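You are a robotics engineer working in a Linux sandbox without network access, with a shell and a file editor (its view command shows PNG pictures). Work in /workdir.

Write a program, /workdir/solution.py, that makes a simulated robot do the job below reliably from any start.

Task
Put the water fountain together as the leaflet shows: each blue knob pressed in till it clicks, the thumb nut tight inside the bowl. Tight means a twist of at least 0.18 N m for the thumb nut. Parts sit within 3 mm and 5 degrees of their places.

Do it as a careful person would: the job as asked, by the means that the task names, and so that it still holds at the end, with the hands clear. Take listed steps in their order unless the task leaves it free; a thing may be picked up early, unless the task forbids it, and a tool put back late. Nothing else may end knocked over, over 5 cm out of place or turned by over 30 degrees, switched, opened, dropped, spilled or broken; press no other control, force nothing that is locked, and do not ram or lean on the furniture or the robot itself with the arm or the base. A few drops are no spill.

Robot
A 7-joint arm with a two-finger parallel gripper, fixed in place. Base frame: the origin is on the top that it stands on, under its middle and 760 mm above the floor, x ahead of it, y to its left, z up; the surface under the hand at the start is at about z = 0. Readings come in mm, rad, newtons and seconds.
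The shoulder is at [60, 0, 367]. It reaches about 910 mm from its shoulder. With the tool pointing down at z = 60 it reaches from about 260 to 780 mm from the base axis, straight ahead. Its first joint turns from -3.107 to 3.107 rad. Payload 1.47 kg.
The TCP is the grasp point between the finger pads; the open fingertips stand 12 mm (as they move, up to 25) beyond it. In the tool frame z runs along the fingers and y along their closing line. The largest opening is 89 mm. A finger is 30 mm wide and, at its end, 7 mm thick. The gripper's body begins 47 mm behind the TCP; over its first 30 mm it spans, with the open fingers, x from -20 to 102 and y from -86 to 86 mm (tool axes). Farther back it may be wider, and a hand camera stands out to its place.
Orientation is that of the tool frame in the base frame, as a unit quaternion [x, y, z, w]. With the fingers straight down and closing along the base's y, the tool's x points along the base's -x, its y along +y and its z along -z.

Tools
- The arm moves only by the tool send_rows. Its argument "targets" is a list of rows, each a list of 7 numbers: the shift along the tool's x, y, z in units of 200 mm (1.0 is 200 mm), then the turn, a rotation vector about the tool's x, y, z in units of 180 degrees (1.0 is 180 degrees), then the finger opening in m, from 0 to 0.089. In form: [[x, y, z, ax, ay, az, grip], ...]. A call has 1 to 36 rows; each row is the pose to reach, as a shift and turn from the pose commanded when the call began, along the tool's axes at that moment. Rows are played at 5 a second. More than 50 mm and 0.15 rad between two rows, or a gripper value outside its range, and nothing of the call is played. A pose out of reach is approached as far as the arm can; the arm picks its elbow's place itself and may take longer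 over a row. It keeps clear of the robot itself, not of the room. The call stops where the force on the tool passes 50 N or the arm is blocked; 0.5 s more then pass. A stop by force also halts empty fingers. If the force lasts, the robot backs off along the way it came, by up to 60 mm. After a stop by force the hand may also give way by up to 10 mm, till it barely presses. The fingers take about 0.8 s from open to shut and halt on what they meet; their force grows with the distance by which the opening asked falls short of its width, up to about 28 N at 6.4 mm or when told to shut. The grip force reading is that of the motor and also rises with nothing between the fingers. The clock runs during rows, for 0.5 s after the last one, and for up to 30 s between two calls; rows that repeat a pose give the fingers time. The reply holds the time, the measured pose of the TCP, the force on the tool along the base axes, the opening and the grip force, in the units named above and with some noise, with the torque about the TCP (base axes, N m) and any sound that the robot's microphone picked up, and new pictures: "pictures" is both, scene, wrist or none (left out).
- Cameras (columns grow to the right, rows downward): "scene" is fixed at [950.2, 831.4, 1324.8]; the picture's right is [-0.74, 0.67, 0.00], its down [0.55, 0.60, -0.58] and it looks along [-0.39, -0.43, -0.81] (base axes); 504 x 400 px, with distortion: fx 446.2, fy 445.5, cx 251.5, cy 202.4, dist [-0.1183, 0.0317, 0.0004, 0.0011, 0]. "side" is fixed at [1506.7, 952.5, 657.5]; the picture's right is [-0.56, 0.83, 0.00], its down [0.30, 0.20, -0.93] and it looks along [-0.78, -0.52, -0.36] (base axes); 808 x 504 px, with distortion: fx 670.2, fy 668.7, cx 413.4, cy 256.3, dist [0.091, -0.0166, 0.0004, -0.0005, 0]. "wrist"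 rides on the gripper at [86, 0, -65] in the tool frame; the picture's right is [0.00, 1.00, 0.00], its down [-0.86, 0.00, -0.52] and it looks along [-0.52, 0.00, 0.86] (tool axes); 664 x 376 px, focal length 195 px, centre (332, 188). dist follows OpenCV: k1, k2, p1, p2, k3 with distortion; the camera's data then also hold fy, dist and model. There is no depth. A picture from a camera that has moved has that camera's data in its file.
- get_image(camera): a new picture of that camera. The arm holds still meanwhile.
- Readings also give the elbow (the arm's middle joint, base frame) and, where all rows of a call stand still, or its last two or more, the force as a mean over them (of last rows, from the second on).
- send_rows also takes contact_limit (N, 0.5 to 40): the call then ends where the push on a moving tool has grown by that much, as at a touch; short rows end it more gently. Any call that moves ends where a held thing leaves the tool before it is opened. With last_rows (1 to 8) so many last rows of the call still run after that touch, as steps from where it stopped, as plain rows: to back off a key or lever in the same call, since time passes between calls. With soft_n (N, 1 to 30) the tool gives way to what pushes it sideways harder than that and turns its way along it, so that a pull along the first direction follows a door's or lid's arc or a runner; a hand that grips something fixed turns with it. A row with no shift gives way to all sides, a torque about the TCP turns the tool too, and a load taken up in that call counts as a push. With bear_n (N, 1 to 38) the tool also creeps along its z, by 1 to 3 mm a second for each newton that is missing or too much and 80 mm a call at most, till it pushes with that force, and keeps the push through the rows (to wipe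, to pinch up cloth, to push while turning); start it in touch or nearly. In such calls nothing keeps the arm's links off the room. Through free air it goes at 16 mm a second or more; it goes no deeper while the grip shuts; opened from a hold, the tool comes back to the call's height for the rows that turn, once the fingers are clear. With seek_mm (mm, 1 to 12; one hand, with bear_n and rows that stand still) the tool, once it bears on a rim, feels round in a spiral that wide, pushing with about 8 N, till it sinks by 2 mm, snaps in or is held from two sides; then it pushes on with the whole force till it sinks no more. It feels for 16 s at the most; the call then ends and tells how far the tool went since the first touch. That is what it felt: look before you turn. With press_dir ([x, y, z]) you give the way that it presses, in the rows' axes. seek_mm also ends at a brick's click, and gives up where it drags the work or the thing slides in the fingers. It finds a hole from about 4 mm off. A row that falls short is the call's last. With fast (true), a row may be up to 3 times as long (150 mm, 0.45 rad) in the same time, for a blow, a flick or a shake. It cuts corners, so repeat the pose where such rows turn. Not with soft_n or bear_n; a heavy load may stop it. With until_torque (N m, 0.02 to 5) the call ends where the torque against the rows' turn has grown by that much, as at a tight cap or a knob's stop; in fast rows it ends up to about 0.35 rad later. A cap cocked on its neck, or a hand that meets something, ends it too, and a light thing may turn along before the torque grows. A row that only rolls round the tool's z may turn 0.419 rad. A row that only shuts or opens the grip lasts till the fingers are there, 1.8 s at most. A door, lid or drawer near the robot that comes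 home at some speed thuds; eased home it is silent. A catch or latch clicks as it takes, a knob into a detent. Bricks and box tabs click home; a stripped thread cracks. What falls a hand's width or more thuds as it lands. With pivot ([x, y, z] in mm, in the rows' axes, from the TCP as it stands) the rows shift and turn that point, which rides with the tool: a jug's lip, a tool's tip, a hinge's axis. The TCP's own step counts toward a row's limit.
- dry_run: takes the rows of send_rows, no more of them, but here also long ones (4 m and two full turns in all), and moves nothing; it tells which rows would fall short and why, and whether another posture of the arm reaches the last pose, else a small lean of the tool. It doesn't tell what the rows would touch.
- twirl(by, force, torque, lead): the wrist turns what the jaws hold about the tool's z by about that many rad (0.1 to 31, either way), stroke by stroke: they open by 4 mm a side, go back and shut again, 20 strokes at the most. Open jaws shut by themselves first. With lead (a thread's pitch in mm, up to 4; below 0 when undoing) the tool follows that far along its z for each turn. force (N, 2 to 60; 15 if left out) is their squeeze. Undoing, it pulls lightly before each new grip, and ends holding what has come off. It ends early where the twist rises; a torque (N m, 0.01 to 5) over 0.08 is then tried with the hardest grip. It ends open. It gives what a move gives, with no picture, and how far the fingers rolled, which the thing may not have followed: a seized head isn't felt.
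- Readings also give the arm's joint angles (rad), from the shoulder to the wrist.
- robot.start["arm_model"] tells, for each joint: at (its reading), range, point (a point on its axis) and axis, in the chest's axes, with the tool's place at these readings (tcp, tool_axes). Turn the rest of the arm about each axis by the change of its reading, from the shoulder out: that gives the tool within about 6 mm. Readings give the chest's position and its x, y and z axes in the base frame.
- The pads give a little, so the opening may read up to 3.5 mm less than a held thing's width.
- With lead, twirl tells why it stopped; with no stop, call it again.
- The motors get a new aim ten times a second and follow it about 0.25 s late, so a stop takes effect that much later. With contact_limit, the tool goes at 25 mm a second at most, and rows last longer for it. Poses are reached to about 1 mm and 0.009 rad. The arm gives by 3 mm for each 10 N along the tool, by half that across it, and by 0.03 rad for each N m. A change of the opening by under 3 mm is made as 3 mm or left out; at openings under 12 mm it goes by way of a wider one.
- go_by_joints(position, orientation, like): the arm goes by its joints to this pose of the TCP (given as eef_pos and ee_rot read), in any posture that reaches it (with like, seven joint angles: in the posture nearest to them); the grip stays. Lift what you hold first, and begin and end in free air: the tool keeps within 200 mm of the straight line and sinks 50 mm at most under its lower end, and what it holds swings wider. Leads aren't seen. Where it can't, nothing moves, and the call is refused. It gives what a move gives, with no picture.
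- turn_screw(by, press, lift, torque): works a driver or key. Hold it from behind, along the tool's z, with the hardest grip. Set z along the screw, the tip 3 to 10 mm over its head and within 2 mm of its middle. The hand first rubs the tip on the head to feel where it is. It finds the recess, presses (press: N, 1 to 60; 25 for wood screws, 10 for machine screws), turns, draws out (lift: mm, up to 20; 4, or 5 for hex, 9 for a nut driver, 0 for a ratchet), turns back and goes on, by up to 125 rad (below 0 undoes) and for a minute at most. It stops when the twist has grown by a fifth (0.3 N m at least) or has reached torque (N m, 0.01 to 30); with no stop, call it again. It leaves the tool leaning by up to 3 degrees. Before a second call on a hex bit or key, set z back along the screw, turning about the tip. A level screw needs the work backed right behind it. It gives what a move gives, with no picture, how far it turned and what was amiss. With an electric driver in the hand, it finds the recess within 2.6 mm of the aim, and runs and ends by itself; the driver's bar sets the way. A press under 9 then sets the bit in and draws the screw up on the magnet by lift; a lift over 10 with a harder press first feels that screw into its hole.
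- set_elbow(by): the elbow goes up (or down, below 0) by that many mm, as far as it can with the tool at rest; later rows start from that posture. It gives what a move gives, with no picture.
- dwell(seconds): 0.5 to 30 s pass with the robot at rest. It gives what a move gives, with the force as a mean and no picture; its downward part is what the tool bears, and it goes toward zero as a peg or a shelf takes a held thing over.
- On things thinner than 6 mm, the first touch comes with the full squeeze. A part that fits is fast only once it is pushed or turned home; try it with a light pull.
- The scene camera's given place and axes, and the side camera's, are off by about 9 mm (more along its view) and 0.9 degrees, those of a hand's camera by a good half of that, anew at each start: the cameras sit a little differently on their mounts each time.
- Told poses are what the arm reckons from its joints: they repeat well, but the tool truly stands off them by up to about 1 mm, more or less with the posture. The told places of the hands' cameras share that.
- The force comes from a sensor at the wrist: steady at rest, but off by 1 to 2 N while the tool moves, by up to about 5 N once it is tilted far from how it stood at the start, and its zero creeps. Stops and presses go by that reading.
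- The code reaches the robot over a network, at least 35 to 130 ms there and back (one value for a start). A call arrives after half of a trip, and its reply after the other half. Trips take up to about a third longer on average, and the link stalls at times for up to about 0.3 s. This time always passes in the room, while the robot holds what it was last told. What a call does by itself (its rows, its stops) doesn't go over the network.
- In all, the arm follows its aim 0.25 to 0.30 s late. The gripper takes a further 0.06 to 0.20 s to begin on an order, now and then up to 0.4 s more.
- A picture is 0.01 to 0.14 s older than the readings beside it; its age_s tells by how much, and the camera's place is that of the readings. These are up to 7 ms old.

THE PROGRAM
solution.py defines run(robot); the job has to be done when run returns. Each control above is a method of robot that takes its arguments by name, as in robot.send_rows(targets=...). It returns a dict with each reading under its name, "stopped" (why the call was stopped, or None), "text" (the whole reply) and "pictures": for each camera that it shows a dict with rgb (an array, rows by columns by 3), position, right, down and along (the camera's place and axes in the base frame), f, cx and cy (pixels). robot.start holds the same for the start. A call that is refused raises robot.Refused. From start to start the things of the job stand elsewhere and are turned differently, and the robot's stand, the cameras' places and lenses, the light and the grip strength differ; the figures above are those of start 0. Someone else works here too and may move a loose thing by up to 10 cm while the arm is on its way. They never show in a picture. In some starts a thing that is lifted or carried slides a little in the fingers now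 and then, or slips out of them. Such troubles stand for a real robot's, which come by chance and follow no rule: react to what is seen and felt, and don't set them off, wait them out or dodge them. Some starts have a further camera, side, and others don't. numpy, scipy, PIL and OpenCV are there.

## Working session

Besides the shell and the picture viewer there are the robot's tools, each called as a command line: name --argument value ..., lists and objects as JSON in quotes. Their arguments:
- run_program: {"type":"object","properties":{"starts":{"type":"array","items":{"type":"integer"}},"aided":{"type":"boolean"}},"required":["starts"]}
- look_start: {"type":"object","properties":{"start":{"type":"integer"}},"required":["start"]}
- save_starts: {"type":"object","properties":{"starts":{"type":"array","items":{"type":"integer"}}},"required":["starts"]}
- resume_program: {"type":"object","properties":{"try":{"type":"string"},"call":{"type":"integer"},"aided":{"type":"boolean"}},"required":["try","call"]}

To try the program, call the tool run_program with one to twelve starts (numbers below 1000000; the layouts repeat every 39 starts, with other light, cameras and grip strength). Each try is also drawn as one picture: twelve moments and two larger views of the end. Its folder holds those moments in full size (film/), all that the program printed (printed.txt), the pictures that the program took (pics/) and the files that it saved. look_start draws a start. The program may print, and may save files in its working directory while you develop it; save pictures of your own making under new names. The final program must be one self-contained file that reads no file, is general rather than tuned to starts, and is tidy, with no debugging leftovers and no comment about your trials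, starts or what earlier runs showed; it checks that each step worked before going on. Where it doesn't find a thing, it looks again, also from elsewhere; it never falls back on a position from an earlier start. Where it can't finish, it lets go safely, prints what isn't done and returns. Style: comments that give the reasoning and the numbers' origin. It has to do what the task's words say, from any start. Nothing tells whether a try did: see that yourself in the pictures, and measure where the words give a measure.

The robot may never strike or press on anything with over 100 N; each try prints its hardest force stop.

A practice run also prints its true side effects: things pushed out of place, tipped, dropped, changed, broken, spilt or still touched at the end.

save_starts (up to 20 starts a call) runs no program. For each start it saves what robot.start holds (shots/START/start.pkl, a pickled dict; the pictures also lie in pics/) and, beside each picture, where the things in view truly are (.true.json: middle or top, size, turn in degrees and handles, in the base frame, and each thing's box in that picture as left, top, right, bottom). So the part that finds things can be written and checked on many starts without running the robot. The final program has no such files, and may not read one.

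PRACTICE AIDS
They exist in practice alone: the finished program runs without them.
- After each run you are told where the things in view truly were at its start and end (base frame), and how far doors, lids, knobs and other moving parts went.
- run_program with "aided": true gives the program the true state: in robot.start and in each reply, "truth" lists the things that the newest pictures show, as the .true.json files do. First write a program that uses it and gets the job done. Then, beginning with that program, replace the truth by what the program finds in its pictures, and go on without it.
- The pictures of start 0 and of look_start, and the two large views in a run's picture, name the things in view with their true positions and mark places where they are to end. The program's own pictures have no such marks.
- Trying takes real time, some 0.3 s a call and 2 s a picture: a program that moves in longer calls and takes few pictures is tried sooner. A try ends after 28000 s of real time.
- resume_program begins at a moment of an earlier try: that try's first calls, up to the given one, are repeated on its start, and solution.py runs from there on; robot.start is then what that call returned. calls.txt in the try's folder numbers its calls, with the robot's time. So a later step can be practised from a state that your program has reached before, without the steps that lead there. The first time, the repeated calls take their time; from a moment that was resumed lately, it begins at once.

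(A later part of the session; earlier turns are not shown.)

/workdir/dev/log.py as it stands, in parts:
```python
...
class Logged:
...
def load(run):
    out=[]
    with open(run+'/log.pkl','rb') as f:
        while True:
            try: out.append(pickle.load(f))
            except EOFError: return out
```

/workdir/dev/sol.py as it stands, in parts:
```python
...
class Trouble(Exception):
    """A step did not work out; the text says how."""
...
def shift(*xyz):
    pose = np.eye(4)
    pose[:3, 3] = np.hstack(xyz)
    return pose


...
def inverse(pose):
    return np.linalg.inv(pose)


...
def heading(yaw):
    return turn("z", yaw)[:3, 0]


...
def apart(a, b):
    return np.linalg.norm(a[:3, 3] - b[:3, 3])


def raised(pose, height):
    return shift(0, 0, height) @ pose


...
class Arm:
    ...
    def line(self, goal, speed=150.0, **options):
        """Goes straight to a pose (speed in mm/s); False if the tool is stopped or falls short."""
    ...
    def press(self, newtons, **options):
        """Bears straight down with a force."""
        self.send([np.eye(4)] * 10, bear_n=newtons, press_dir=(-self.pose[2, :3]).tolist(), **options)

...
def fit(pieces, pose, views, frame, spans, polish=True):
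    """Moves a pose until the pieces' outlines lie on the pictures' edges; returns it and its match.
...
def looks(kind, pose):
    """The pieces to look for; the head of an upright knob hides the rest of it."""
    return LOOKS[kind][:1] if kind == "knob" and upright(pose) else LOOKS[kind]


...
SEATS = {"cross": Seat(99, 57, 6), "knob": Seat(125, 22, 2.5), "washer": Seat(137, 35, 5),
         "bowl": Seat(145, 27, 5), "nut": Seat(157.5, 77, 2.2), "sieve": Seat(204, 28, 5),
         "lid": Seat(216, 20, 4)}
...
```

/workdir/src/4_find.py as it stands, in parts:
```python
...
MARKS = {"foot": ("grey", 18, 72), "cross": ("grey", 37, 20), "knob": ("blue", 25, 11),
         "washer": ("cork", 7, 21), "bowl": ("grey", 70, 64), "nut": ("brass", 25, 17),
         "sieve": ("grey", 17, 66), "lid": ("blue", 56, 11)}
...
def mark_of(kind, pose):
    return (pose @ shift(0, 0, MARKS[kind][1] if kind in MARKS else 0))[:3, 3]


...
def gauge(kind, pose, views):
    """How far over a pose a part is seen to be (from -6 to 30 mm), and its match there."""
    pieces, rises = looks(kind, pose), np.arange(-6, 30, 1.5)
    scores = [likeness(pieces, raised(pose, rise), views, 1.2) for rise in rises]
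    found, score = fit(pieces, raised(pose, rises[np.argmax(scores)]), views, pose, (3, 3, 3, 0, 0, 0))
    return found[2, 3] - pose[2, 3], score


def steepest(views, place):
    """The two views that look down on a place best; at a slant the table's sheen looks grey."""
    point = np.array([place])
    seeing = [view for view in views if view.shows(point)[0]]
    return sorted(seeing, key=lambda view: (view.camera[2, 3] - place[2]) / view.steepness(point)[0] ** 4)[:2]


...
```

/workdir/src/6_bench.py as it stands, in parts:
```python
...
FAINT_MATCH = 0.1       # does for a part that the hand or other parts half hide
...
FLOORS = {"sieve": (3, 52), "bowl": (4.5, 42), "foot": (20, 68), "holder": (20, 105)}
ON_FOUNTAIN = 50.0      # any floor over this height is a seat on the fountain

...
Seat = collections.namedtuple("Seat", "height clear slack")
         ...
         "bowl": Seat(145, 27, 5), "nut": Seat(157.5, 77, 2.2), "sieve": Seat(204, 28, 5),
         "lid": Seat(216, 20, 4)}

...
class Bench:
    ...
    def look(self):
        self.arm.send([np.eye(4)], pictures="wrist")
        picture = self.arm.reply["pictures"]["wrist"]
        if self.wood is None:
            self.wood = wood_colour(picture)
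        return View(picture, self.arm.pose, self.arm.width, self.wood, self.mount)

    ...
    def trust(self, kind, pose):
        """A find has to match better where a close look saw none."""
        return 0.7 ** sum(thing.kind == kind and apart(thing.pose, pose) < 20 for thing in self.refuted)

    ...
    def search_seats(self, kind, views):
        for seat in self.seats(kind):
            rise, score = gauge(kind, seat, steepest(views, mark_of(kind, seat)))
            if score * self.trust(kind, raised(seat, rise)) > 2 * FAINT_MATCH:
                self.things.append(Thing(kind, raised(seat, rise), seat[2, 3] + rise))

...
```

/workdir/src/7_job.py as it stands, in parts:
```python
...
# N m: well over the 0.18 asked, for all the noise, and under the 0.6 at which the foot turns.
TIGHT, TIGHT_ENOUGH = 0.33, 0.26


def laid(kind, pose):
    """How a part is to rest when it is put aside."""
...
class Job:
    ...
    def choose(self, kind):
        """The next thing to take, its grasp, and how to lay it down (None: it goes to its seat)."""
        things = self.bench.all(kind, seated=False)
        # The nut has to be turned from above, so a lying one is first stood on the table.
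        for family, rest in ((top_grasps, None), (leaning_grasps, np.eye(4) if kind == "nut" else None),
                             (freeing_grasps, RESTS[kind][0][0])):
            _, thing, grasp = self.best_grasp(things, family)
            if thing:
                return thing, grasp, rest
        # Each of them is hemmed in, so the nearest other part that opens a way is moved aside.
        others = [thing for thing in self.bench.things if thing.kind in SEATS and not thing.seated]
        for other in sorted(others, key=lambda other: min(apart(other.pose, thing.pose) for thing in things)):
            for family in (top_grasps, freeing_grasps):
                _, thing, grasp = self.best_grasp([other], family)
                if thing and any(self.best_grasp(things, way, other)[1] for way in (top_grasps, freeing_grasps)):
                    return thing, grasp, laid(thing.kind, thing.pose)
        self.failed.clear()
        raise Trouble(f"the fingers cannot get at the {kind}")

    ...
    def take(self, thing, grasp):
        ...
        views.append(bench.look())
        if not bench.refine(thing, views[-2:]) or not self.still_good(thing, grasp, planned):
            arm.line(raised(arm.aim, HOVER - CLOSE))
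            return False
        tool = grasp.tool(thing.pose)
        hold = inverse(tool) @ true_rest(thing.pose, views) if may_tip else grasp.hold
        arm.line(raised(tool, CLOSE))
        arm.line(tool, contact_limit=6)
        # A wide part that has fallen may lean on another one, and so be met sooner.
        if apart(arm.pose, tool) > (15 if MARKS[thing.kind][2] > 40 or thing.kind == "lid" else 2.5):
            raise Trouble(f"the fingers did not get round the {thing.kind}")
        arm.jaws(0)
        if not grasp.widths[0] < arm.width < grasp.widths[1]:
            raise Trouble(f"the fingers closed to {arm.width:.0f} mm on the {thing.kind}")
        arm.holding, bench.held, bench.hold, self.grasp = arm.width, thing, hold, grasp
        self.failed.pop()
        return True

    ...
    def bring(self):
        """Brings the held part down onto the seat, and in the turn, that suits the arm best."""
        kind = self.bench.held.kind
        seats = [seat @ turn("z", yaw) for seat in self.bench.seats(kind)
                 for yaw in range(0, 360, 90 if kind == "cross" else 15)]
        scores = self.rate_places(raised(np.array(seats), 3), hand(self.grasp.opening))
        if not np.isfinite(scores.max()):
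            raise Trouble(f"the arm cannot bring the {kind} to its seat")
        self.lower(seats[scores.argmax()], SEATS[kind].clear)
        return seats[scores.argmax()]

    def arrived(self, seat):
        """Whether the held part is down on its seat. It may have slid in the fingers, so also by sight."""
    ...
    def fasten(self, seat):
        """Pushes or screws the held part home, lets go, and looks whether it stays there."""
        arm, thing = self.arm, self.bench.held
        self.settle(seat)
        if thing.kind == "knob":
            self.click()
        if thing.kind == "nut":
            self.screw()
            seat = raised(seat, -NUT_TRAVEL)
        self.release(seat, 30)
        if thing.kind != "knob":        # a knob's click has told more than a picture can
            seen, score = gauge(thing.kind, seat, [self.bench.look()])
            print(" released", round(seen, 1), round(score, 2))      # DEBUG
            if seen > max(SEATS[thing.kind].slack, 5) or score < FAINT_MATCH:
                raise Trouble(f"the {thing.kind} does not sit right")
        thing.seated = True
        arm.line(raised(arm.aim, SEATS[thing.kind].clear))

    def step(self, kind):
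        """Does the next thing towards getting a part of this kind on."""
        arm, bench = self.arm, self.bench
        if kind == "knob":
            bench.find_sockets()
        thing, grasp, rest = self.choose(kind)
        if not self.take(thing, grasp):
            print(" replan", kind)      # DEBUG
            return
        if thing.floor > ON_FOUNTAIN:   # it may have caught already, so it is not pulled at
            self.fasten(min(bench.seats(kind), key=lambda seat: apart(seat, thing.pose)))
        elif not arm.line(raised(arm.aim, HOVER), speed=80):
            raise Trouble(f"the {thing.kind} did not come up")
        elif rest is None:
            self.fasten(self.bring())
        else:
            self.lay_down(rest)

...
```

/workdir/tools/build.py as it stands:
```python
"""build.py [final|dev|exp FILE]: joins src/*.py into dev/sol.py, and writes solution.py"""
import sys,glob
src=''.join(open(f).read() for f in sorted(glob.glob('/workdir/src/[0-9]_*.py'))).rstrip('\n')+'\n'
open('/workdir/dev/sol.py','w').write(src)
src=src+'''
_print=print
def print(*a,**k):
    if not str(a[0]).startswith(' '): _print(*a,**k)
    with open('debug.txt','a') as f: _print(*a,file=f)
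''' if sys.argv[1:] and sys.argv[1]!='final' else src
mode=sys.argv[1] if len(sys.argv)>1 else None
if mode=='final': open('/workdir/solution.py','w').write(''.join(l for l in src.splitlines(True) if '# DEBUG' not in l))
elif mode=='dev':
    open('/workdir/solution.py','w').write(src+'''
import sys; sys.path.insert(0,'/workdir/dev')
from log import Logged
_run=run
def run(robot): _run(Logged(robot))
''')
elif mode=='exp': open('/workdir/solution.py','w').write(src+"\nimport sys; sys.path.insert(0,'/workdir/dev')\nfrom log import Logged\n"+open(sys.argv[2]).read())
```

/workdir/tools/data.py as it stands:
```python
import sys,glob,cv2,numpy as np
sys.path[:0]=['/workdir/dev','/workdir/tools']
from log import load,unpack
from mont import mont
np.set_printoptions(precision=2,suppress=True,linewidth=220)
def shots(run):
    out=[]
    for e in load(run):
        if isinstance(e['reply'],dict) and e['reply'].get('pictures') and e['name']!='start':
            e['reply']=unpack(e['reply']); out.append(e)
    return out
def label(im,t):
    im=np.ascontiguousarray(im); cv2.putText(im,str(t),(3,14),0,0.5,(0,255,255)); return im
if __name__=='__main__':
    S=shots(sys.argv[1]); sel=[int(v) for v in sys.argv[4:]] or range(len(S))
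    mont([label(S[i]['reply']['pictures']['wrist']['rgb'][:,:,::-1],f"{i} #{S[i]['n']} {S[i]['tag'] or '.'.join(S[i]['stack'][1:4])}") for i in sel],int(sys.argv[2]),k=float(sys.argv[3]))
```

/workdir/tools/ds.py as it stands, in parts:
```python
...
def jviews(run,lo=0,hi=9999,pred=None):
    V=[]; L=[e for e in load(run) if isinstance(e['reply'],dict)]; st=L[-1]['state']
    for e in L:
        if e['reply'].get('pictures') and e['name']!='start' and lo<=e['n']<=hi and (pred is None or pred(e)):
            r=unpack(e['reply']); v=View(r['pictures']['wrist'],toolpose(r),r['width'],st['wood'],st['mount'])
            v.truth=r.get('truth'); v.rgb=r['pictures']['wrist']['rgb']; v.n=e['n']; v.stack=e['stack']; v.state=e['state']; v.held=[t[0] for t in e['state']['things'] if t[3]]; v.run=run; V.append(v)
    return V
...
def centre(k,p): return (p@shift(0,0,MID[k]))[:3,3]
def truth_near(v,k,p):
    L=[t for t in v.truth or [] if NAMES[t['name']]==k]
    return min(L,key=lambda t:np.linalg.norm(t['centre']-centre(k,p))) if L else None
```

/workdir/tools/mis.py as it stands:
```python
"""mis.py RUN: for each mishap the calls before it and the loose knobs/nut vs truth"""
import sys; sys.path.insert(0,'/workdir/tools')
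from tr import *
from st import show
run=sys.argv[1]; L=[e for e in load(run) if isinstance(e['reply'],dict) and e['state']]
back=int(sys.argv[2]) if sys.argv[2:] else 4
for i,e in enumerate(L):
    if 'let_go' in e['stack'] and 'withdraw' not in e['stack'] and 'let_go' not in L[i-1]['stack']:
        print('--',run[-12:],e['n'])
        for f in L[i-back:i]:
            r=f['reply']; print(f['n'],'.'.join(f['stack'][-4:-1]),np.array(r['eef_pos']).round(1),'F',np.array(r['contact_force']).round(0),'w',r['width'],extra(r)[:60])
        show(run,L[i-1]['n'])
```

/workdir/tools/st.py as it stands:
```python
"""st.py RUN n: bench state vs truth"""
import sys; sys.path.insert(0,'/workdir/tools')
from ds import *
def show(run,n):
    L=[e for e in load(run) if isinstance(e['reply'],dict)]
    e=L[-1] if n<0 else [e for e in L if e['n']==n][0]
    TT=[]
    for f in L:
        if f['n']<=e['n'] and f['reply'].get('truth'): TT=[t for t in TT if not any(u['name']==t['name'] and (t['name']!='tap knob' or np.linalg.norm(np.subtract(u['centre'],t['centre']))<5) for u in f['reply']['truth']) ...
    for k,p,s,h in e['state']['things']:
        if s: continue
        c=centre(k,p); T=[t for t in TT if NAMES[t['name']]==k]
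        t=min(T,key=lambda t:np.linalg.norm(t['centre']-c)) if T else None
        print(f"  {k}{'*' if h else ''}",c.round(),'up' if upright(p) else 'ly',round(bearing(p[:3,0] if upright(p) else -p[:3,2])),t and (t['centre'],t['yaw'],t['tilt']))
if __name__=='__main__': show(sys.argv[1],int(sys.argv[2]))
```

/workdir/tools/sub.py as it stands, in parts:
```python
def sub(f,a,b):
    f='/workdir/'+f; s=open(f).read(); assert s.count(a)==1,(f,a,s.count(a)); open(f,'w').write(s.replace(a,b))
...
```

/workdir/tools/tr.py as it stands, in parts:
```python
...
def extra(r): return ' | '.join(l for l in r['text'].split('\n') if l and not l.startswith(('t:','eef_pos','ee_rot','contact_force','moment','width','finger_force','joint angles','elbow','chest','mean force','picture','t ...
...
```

View /tmp/o.png

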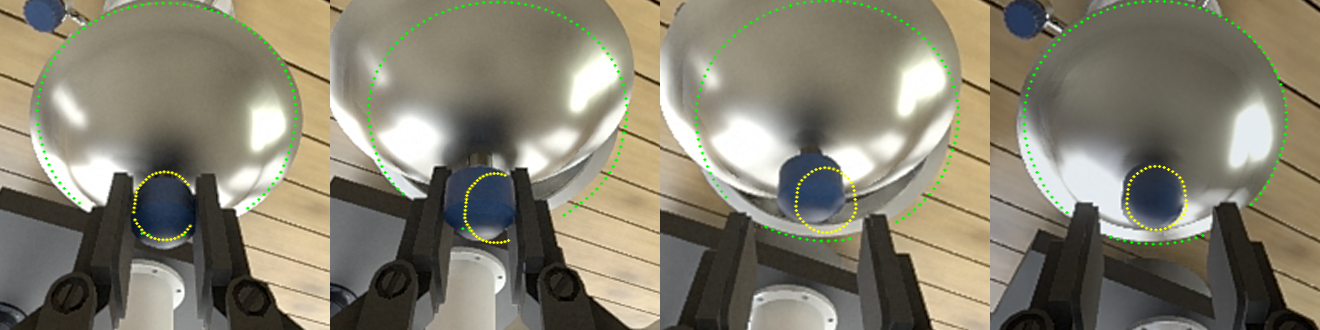

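```bash
cd /workdir; cat > /tmp/a.py <<'E'
import sys; sys.path.insert(0,'/workdir/tools')
from ds import *
R=collections.defaultdict(list)
for run in sorted(glob.glob('runs/02[5-9]*')+glob.glob('runs/03[01]*')):
    for v in jviews(run,pred=lambda e:e['stack'][-3:]==['fasten','look','send']):
        T=v.state['things']; foot=[t[1] for t in T if t[0]=='foot'][0]
        c=[t for t in T if not t[2] and t[1][2,3]>50 and t[0] in SEATS]
        if not c: continue
        k,seat=c[0][:2]
        p,s=fit(looks(k,seat),seat,[v],seat,(15,15,0,0,0,0))
        t=truth_near(v,k,seat); f=truth_near(v,'foot',foot)
        e=np.array(t['centre'])-[*f['centre'][:2],centre(k,seat)[2]] if t and f else np.zeros(3)
        R[k].append((round(apart(p,seat),1),round(float(s),2),run[-3:],e.round().tolist(),t and t['tilt']))
for k,L in R.items():
    L.sort(reverse=True); print(k,len(L),'median',L[len(L)//2][:2],'min score',min(l[1] for l in L),L[:4])
E
python /tmp/a.py
```

```text
cross 39 median (np.float64(1.3), 0.38) min score 0.27 [(np.float64(3.0), 0.33, '314', [0.0, 0.0, -0.0], 0), (np.float64(2.5), 0.32, '241', [0.0, 0.0, -0.0], 0), (np.float64(2.3), 0.3, '270', [0.0, 0.0, -0.0], 0), (np.float64(2.2), 0.34, '268', [0.0, 0.0, -0.0], 0)]
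washer 37 median (np.float64(1.1), 0.45) min score 0.35 [(np.float64(2.2), 0.42, '312', [0.0, -1.0, -0.0], 0), (np.float64(2.1), 0.49, '274', [-1.0, 1.0, -0.0], 0), (np.float64(2.0), 0.43, '250', [0.0, -1.0, -0.0], 0), (np.float64(1.9), 0.41, '266', [0.0, -1.0, -0.0], 0)]
bowl 37 median (np.float64(0.7), 0.43) min score 0.14 [(np.float64(1.9), 0.3, '268', [0.0, 1.0, 0.0], 0), (np.float64(1.6), 0.17, '317', [0.0, 0.0, 0.0], 0), (np.float64(1.5), 0.35, '316', [-1.0, 0.0, 0.0], 0), (np.float64(1.5), 0.18, '250', [1.0, 0.0, 0.0], 0)]
nut 37 median (np.float64(0.7), 0.69) min score 0.52 [(np.float64(2.4), 0.6, '312', [0.0, 0.0, -0.0], 0), (np.float64(2.4), 0.56, '242', [0.0, 0.0, -0.0], 0), (np.float64(1.9), 0.7, '274', [0.0, 0.0, -0.0], 0), (np.float64(1.9), 0.64, '250', [0.0, 0.0, -0.0], 0)]
sieve 37 median (np.float64(0.7), 0.3) min score 0.17 [(np.float64(2.7), 0.36, '234', [-1.0, -1.0, -0.0], 0), (np.float64(2.7), 0.32, '274', [1.0, -1.0, -0.0], 0), (np.float64(2.5), 0.17, '249', [1.0, 0.0, -0.0], 0), (np.float64(1.8), 0.28, '268', [0.0, 1.0, -0.0], 0)]
lid 38 median (np.float64(0.8), 0.29) min score 0.16 [(np.float64(7.3), 0.18, '316', [13.0, 11.0, 6.0], 13), (np.float64(4.0), 0.2, '242', [-6.0, 0.0, 4.0], 4), (np.float64(2.3), 0.26, '269', [0.0, 1.0, -1.0], 0), (np.float64(2.2), 0.3, '317', [0.0, 2.0, -1.0], 0)]
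```

```bash
cd /workdir; cat > /tmp/e.py <<'E'
import sys; sys.path.insert(0,'tools')
from sub import *
sub('src/4_find.py','''def steepest(views, place):''','''def centred(kind, pose, views):
    """A pose shifted, by up to 20 mm on its level, to where the part is seen."""
    return fit(looks(kind, pose), pose, views, pose, (20, 20, 0, 0, 0, 0))[0]


def steepest(views, place):''')
sub('src/6_bench.py','''ON_FOUNTAIN = 50.0 ''','''WIDE = ("bowl", "sieve", "lid")         # these may come to lie cocked, on a rim or on another part
ON_FOUNTAIN = 50.0 ''')
sub('src/6_bench.py','''            rise, score = gauge(kind, seat, steepest(views, mark_of(kind, seat)))
            if score * self.trust(kind, raised(seat, rise)) > 2 * FAINT_MATCH:
''','''            seeing = steepest(views, mark_of(kind, seat))
            seat, least = (centred(kind, seat, seeing), 1) if kind in WIDE else (seat, 2)
            rise, score = gauge(kind, seat, seeing)
            if kind in WIDE: print(" on seat", kind, seat[:2, 3].round(), round(rise, 1), round(score, 2))      # DEBUG
            if score * self.trust(kind, raised(seat, rise)) > least * FAINT_MATCH:
''')
sub('src/6_bench.py','"lid": Seat(216, 20, 4)','"lid": Seat(216, 20, 2.5)')
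sub('src/7_job.py','''        # A wide part that has fallen may lean on another one, and so be met sooner.
        if apart(arm.pose, tool) > (15 if MARKS[thing.kind][2] > 40 or thing.kind == "lid" else 2.5):''','''        if apart(arm.pose, tool) > (15 if thing.kind in WIDE else 2.5):     # a cocked part is met sooner''')
sub('src/7_job.py','''            if thing:
                return thing, grasp, rest
''','''            if thing:                   # what may lie cocked on the fountain is levelled on the table
                return thing, grasp, np.eye(4) if kind in WIDE and thing.floor else rest
''')
sub('src/7_job.py',"        if thing.floor > ON_FOUNTAIN:   # it may have caught already, so it is not pulled at\n","        if thing.floor > ON_FOUNTAIN and rest is None:      # it may have caught, so it is not pulled at\n")
sub('src/7_job.py','''        kind = self.bench.held.kind
        for newtons, options in ((7 if kind == "knob" else 4, {}), (8, {"seek_mm": 3}), (8, {"seek_mm": 6})):
            self.arm.press(newtons, **options)
            if self.arm.clicked or self.arrived(seat):
                return
        raise Trouble(f"the {kind} did not go on")
''','''        arm, kind = self.arm, self.bench.held.kind
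        arm.press(7 if kind == "knob" else 4)
        tries = list(HOPS if kind == "lid" else (3, 6))
        while not (arm.clicked or self.arrived(seat)):
            if not tries:
                raise Trouble(f"the {kind} did not go on")
            if kind == "lid":           # dragged round by its knob, it would tip in the fingers
                tool = shift(tries.pop(0)) @ seat @ inverse(self.bench.hold)
                arm.line(raised(arm.aim, 8))
                arm.line(shift(0, 0, arm.aim[2, 3] - tool[2, 3]) @ tool)
                arm.line(raised(tool, -3), contact_limit=4)
            else:
                arm.press(8, seek_mm=tries.pop(0))
''')
sub('src/7_job.py','''TIGHT, TIGHT_ENOUGH = 0.33, 0.26
''','''TIGHT, TIGHT_ENOUGH = 0.33, 0.26
# An even spiral of places round the lid's seat: it drops in from about 1.7 mm off.
HOPS = [1.5 * np.sqrt(k) * heading(137.5 * k) for k in range(1, 13)]
''')
sub('src/7_job.py','''            seen, score = gauge(thing.kind, seat, [self.bench.look()])
            print(" released", round(seen, 1), round(score, 2))      # DEBUG
            if seen > max(SEATS[thing.kind].slack, 5) or score < FAINT_MATCH:
''','''            views = [self.bench.look()]
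            (seen, score), aside = gauge(thing.kind, seat, views), apart(centred(thing.kind, seat, views), seat)
            print(" released", round(seen, 1), round(score, 2), round(aside, 1))      # DEBUG
            # A picture from aslant puts a part that sits right up to 3 mm aside, a cocked one 7.
            if seen > SEATS[thing.kind].slack + 1.5 or aside > 4.5 or score < FAINT_MATCH:
''')
E
python /tmp/e.py; cat > dev/exp_cock.py <<'E'

_lower=Job.lower; _settle=Job.settle
plan={'sieve':[13],'lid':[14,-4]}; mode={}
def lower(self,pose,clear):
    kind=self.bench.held.kind; mode.clear()
    if pose[2,3]>50 and plan.get(kind):
        d=plan[kind].pop(0); off=shift(abs(d)*heading(np.random.default_rng(int(pose[0,3]*10)).uniform(0,360)))
        print('OFFSET',kind,off[:2,3].round(1))
        if d>0: mode['skip']=1; pose=off@pose
        else: self.bench.hold=self.bench.hold@inverse(pose)@inverse(off)@pose
    _lower(self,pose,clear)
def settle(self,seat):
    if not mode: _settle(self,seat)
Job.lower,Job.settle=lower,settle
_run=run
def run(robot): _run(Logged(robot))
E
python tools/build.py exp dev/exp_cock.py
```

```text
(no output)
```

run_program --starts '[316,314,319,320]' --aided true

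```text
start 316: the program ran to its end; ended at 1197 s after 592 calls; force stops 0; side effects: none; picture: runs/034_start316/film.png
truly, at the start (base frame, mm): fountain foot middle [384.0, 98.0, 80.0], turned 83.0 degrees; tap cross middle [415.0, -100.0, 19.0], turned 135.0 degrees; cork washer middle [335.0, -386.0, 4.0], turned 162.0 degrees; glass bowl middle [267.0, -204.0, 38.0], turned 98.0 degrees; ice sieve middle [385.0, 425.0, 16.0], turned 90.0 degrees; domed lid middle [410.0, 266.0, 33.0], turned 96.0 degrees; tap knob middle [357.0, 564.0, 12.0], turned -2.0 degrees; tap knob middle [283.0, 612.0, 12.0], turned -47.0 degrees; tap knob middle [298.0, 426.0, 12.0], turned 14.0 degrees; tap knob middle [290.0, 223.0, 12.0], turned -22.0 degrees; thumb nut middle [384.0, -295.0, 16.0], turned -140.0 degrees
truly, at the end (base frame, mm): fountain foot middle [384.0, 98.0, 80.0], turned 83.0 degrees; tap cross middle [384.0, 98.0, 118.0], turned 173.0 degrees; cork washer middle [384.0, 97.0, 141.0], turned -101.0 degrees; glass bowl middle [383.0, 98.0, 182.0], turned -150.0 degrees; ice sieve middle [382.0, 97.0, 220.0], turned 52.0 degrees; domed lid middle [382.0, 97.0, 248.0], turned 104.0 degrees; tap knob middle [396.0, 189.0, 142.0], turned 23.0 degrees; tap knob middle [373.0, 6.0, 142.0], turned -54.0 degrees; tap knob middle [293.0, 109.0, 142.0], turned 83.0 degrees; tap knob middle [476.0, 86.0, 142.0], turned -39.0 degrees; thumb nut middle [384.0, 98.0, 174.0], turned -67.0 degrees
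With the knob: the fingers did not get round the knob.
OFFSET sieve [-12.2   4.4]
OFFSET lid [-13.2   4.8]
With the lid: the lid does not sit right.
OFFSET lid [-3.8  1.4]
The fountain is put together.

start 314: the program ran to its end; ended at 2710 s after 2101 calls; force stops 0; side effects: none; picture: runs/034_start314/film.png
truly, at the start (base frame, mm): fountain foot middle [381.0, 150.0, 80.0], turned 94.0 degrees; tap cross middle [424.0, -53.0, 19.0], turned 151.0 degrees; cork washer middle [382.0, -336.0, 4.0], turned -137.0 degrees; glass bowl middle [245.0, -180.0, 38.0], turned 90.0 degrees; ice sieve middle [385.0, 475.0, 16.0], turned 90.0 degrees; domed lid middle [423.0, 323.0, 33.0], turned 94.0 degrees; tap knob middle [296.0, 346.0, 12.0], turned 47.0 degrees; tap knob middle [297.0, 298.0, 12.0], turned -175.0 degrees; tap knob middle [382.0, 591.0, 12.0], turned -15.0 degrees; tap knob middle [329.0, 579.0, 12.0], turned 14.0 degrees; thumb nut middle [232.0, -362.0, 16.0], turned 125.0 degrees; knob holder middle [260.0, 490.0, 10.0], turned 180.0 degrees
truly, at the end (base frame, mm): fountain foot middle [381.0, 151.0, 80.0], turned 95.0 degrees; tap cross middle [382.0, 151.0, 118.0], turned -175.0 degrees; cork washer middle [381.0, 151.0, 141.0], turned -45.0 degrees; glass bowl middle [381.0, 151.0, 182.0], turned -112.0 degrees; ice sieve middle [381.0, 151.0, 220.0], turned 53.0 degrees; domed lid middle [380.0, 151.0, 248.0], turned 54.0 degrees; tap knob middle [290.0, 143.0, 142.0], turned 94.0 degrees; tap knob middle [473.0, 159.0, 142.0], turned -40.0 degrees; tap knob middle [374.0, 243.0, 142.0], turned 35.0 degrees; tap knob middle [389.0, 59.0, 142.0], turned -25.0 degrees; thumb nut middle [381.0, 151.0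, 174.0], turned -26.0 degrees
With the cross: a part slipped out of the fingers.
With the nut: the nut does not get tight.
With the nut: the arm cannot look over the table.
With the nut: the arm cannot look over the table.
With the nut: the arm did not get through (the arm was blocked (arm near the robot's body); the commanded pose is now the measured one).
OFFSET sieve [  1. -13.]
OFFSET lid [  1.1 -14. ]
With the lid: the lid does not sit right.
OFFSET lid [ 0.3 -4. ]
With the lid: the lid did not go on.
The fountain is put together.

start 319: the program ran to its end; ended at 1105 s after 534 calls; force stops 0; side effects: none; picture: runs/034_start319/film.png
truly, at the start (base frame, mm): fountain foot middle [350.0, -10.0, 80.0], turned 90.0 degrees; tap cross middle [382.0, -220.0, 19.0], turned 144.0 degrees; cork washer middle [320.0, -324.0, 4.0], turned 62.0 degrees; glass bowl middle [195.0, -330.0, 38.0], turned 90.0 degrees; ice sieve middle [335.0, 325.0, 16.0], turned 90.0 degrees; domed lid middle [349.0, 165.0, 33.0], turned 84.0 degrees; tap knob middle [229.0, 137.0, 12.0], turned 128.0 degrees; tap knob middle [251.0, 454.0, 12.0], turned -98.0 degrees; tap knob middle [291.0, 415.0, 12.0], turned -169.0 degrees; tap knob middle [215.0, 214.0, 12.0], turned -174.0 degrees; thumb nut middle [257.0, -467.0, 16.0], turned -60.0 degrees
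truly, at the end (base frame, mm): fountain foot middle [350.0, -10.0, 80.0], turned 90.0 degrees; tap cross middle [350.0, -10.0, 118.0], turned 90.0 degrees; cork washer middle [350.0, -10.0, 141.0], turned 46.0 degrees; glass bowl middle [350.0, -9.0, 182.0], turned 179.0 degrees; ice sieve middle [350.0, -10.0, 220.0], turned 46.0 degrees; domed lid middle [350.0, -10.0, 248.0], turned 35.0 degrees; tap knob middle [351.0, 82.0, 142.0], turned 45.0 degrees; tap knob middle [350.0, -102.0, 142.0], turned -60.0 degrees; tap knob middle [442.0, -10.0, 142.0], turned -1.0 degrees; tap knob middle [258.0, -9.0, 142.0], turned -30.0 degrees; thumb nut middle [350.0, -10.0, 174.0], turned -28.0 degrees
With the sieve: the arm has no clear way.
OFFSET sieve [ -6.5 -11.3]
OFFSET lid [ -7.  -12.1]
With the lid: the lid does not sit right.
OFFSET lid [-2.  -3.5]
The fountain is put together.

start 320: the program ran to its end; ended at 1317 s after 641 calls; force stops 0; side effects: none; picture: runs/034_start320/film.png
truly, at the start (base frame, mm): fountain foot middle [369.0, -2.0, 80.0], turned 86.0 degrees; tap cross middle [399.0, -213.0, 19.0], turned 133.0 degrees; cork washer middle [378.0, -289.0, 4.0], turned 125.0 degrees; glass bowl middle [245.0, -290.0, 38.0], turned 89.0 degrees; ice sieve middle [385.0, 325.0, 16.0], turned 90.0 degrees; domed lid middle [430.0, 162.0, 33.0], turned 90.0 degrees; tap knob middle [297.0, 115.0, 12.0], turned 144.0 degrees; tap knob middle [275.0, 476.0, 12.0], turned 177.0 degrees; tap knob middle [317.0, 494.0, 12.0], turned 120.0 degrees; tap knob middle [379.0, 426.0, 12.0], turned 172.0 degrees; thumb nut middle [386.0, -430.0, 16.0], turned 114.0 degrees
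truly, at the end (base frame, mm): fountain foot middle [369.0, -2.0, 80.0], turned 86.0 degrees; tap cross middle [369.0, -2.0, 118.0], turned 176.0 degrees; cork washer middle [369.0, -2.0, 141.0], turned -176.0 degrees; glass bowl middle [370.0, -2.0, 182.0], turned -170.0 degrees; ice sieve middle [369.0, -2.0, 220.0], turned 41.0 degrees; domed lid middle [368.0, -2.0, 248.0], turned 73.0 degrees; tap knob middle [363.0, -94.0, 142.0], turned -24.0 degrees; tap knob middle [375.0, 90.0, 142.0], turned 13.0 degrees; tap knob middle [461.0, -8.0, 142.0], turned 72.0 degrees; tap knob middle [277.0, 4.0, 142.0], turned 176.0 degrees; thumb nut middle [369.0, -2.0, 174.0], turned -52.0 degrees
With the knob: a part slipped out of the fingers.
With the knob: a part slipped out of the fingers.
OFFSET sieve [  2.6 -12.7]
OFFSET lid [  2.8 -13.7]
With the lid: the lid does not sit right.
OFFSET lid [ 0.8 -3.9]
The fountain is put together.
```

```bash
cd /workdir; python - <<'E'
import sys; sys.path.insert(0,'/workdir/tools')
from tr import *
L=[e for e in load('runs/034_start314') if isinstance(e['reply'],dict)]
first=None
for i,e in enumerate(L):
    r=e['reply']
    if e['name']=='twirl': print(e['n'],np.round(r['eef_pos'],1),round(r['joint angles'][6],2),r['width'],extra(r)[:70]); last=i
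for e in L:
    if e['n']>1500 and ('let_go' in e['stack'] or 'blocked' in e['reply']['text']) and e['n']<1800:
        r=e['reply']; print(e['n'],'.'.join(e['stack'][-3:]),np.round(r['eef_pos']),np.round(r['joint angles'],2),np.round(r['elbow']),extra(r)[:170])
E
grep -A1 twists runs/034_start314/debug.txt | tr -d '\n' | sed 's/twists//g; s/  */ /g; s/0\.//g'; echo; grep "over lid\|released\|on seat" runs/034_start314/debug.txt | tail -24 | tr '\n' ';'; python tools/mis.py runs/034_start319 2 | head -4 | cut -c1-150
```

```text
337 [380.4 150.  210.5] 3.06 30.0 fingers rolled: 3.142 | strokes: 8 | stopped: the arm has no room for 
475 [380.6 150.1 210.2] 3.06 29.5 fingers rolled: 0.0 | strokes: 3 | stopped: the arm has no room for th
613 [381.  150.1 207.9] 3.07 29.5 fingers rolled: 0.0 | strokes: 3 | stopped: the arm has no room for th
751 [381.2 150.2 205.7] 3.06 29.5 fingers rolled: 0.0 | strokes: 3 | stopped: the arm has no room for th
889 [381.3 150.3 203.4] 3.07 29.5 fingers rolled: 0.0 | strokes: 3 | stopped: the arm has no room for th
1027 [381.7 150.1 201. ] 3.07 29.5 fingers rolled: 0.0 | strokes: 3 | stopped: the arm has no room for th
1165 [381.7 150.2 198.8] 3.07 29.5 fingers rolled: 0.0 | strokes: 3 | stopped: the arm has no room for th
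1303 [381.8 150.3 196.3] 3.06 29.5 fingers rolled: 0.0 | strokes: 3 | stopped: the arm has no room for th
1441 [382.2 150.4 194.2] 3.07 29.5 fingers rolled: 0.0 | strokes: 3 | stopped: the arm has no room for th
1579 [382.3 150.4 191.5] 3.06 29.5 fingers rolled: 0.0 | strokes: 3 | stopped: the arm has no room for th
1791 [382.7 150.4 205.8] -0.1 44.9 stops so far: 1 | fingers rolled: 12.566 | strokes: 6
1792 [382.  150.4 202.8] 2.9 44.4 stops so far: 1 | fingers rolled: 12.566 | strokes: 5
1793 [382.3 150.2 200.6] -0.75 44.9 stops so far: 1 | fingers rolled: 9.704 | strokes: 6 | stopped: the tw
1717 let_go.jaws.send [382. 151. 190.] [-0.91 -0.62  1.38  2.58  0.83  0.87  3.07] [  1. 159. 612.] 
1718 let_go.line.send [382. 151. 191.] [-0.9  -0.62  1.37  2.58  0.83  0.88  3.07] [  0. 159. 611.] out of reach, approached as far as the arm can: row 1 (row 1: the arm would meet the robot's body; short by 10.0 mm and 0.0 rad)
1719 let_go.jaws.send [382. 151. 191.] [-0.9  -0.62  1.37  2.58  0.83  0.88  3.07] [  0. 159. 611.] 
1720 let_go.line.send [382. 151. 192.] [-0.9  -0.62  1.36  2.58  0.83  0.88  3.07] [ -1. 159. 611.] out of reach, approached as far as the arm can: row 1 (row 1: the arm would meet the robot's body; short by 10.0 mm and 0.0 rad)
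1721 let_go.jaws.send [382. 151. 192.] [-0.9  -0.62  1.36  2.58  0.83  0.88  3.07] [ -1. 159. 611.] 
1722 let_go.line.send [382. 151. 192.] [-0.9  -0.62  1.36  2.58  0.83  0.88  3.07] [ -1. 159. 611.] out of reach, approached as far as the arm can: row 1 (row 1: the arm would meet the robot's body; short by 12.0 mm and 0.0 rad)
1723 look_from.go.travel [382. 151. 192.] [-0.9  -0.62  1.36  2.58  0.82  0.88  3.07] [ -1. 159. 611.] stops so far: 1 | stopped: the arm was blocked (arm near the robot's body); the commanded pose is now the measured one
1724 let_go.jaws.send [382. 151. 192.] [-0.9  -0.62  1.36  2.58  0.82  0.88  3.07] [ -1. 159. 611.] stops so far: 1
1725 let_go.line.send [382. 151. 192.] [-0.9  -0.62  1.36  2.58  0.82  0.88  3.07] [ -1. 159. 611.] out of reach, approached as far as the arm can: row 1 (row 1: the arm would meet the robot's body; short by 12.0 mm and 0.0 rad) | stops so far: 1
 [ 01 01 01 02 02 02 02 02 02 02 02 01 02 02 02 02 01 02 01] [ 01 01 01 01 01 01 01 01 02 02 02 02 02 02 02 02 02 02 02] [ 01 01 02 02 02 02 02 02 02 03 03 03 03 03 03 03 03 03 04] [ 03 03 03 03 03 03 04 03 04 04 04 03 03 04 03 04 03 03 03] [ 02 02 02 02 02 02 02 02 02 02 02 02 02 02 02 02 02 02 02] [ 01 01 02 02 02 02 02 02 02 02 02 02 02 02 02 02 02 02 02] [ 02 02 02 02 02 02 01 02 01 02 02 02 02 02 02 02 02 03 03] [ 05 04 04 04 04 03 03 03 03 03 03 03 03 03 03 03 03 03 03] [ 02 02 02 02 03 02 03 03 03 02 03 02 02 02 02 02 02 02 02] [ 01 01 02 02 02 02 02 02 02 03 03 03 03 03 03 03 03 03 03]-- [ 26 2 26 21 23 19 14 1 16 2 36] released 1.1 76 1.5
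 released 1.7 0.38 2.0; released -0.2 0.39 1.4; released 0.5 0.4 1.0; released 1.1 0.76 1.5; released -1.7 0.12 3.3; released 8.2 0.17 7.6; on seat lid [383. 144.] 8.6 0.35; over lid 6.9 9.8 0.14; over lid 6.7 11.1 0.14; over lid 7.1 11.7 0.12; over lid 5.9 8.8 0.14; over lid 6.6 15.6 0.14; over lid 7.2 14.8 0.14; over lid 5.0 12.9 0.13; over lid 7.6 14.7 0.11; over lid 6.1 13.8 0.15; over lid 5.8 13.4 0.12; over lid 8.4 20.4 0.13; over lid 3.9 13.5 0.14; over lid 5.8 17.1 0.14; over lid 4.4 1.1 0.19; released 1.6 0.26 1.2;-- 034_start319 359
357 step.fasten.look [349.  -10.2 234.4] F [ 0.  0. -0.] w 43.2 
358 step.fasten.line [349. -10. 311.] F [ 0.  0. -1.] w 43.2 
  leaflet [ 84. 422.   0.] up 69 ([-3.0, 454.0, 133.0], 69.0, 0)
```

```bash
cd /workdir && ls && wc -l src/*.py && ls runs | tail -20
```

```text
dev
pics
runs
shots
solution.py
src
start0
tools
   90 src/0_head.py
  108 src/1_shapes.py
  197 src/2_arm.py
  273 src/3_see.py
  202 src/4_find.py
  108 src/5_grasp.py
  305 src/6_bench.py
  310 src/7_job.py
 1593 total
029_start276
029_start295
030_start266
030_start300
030_start301
030_start302
030_start303
030_start304
031_start312
031_start313
031_start314
031_start316
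031_start317
031_start318
032_start314
033_start314
034_start314
034_start316
034_start319
034_start320
```

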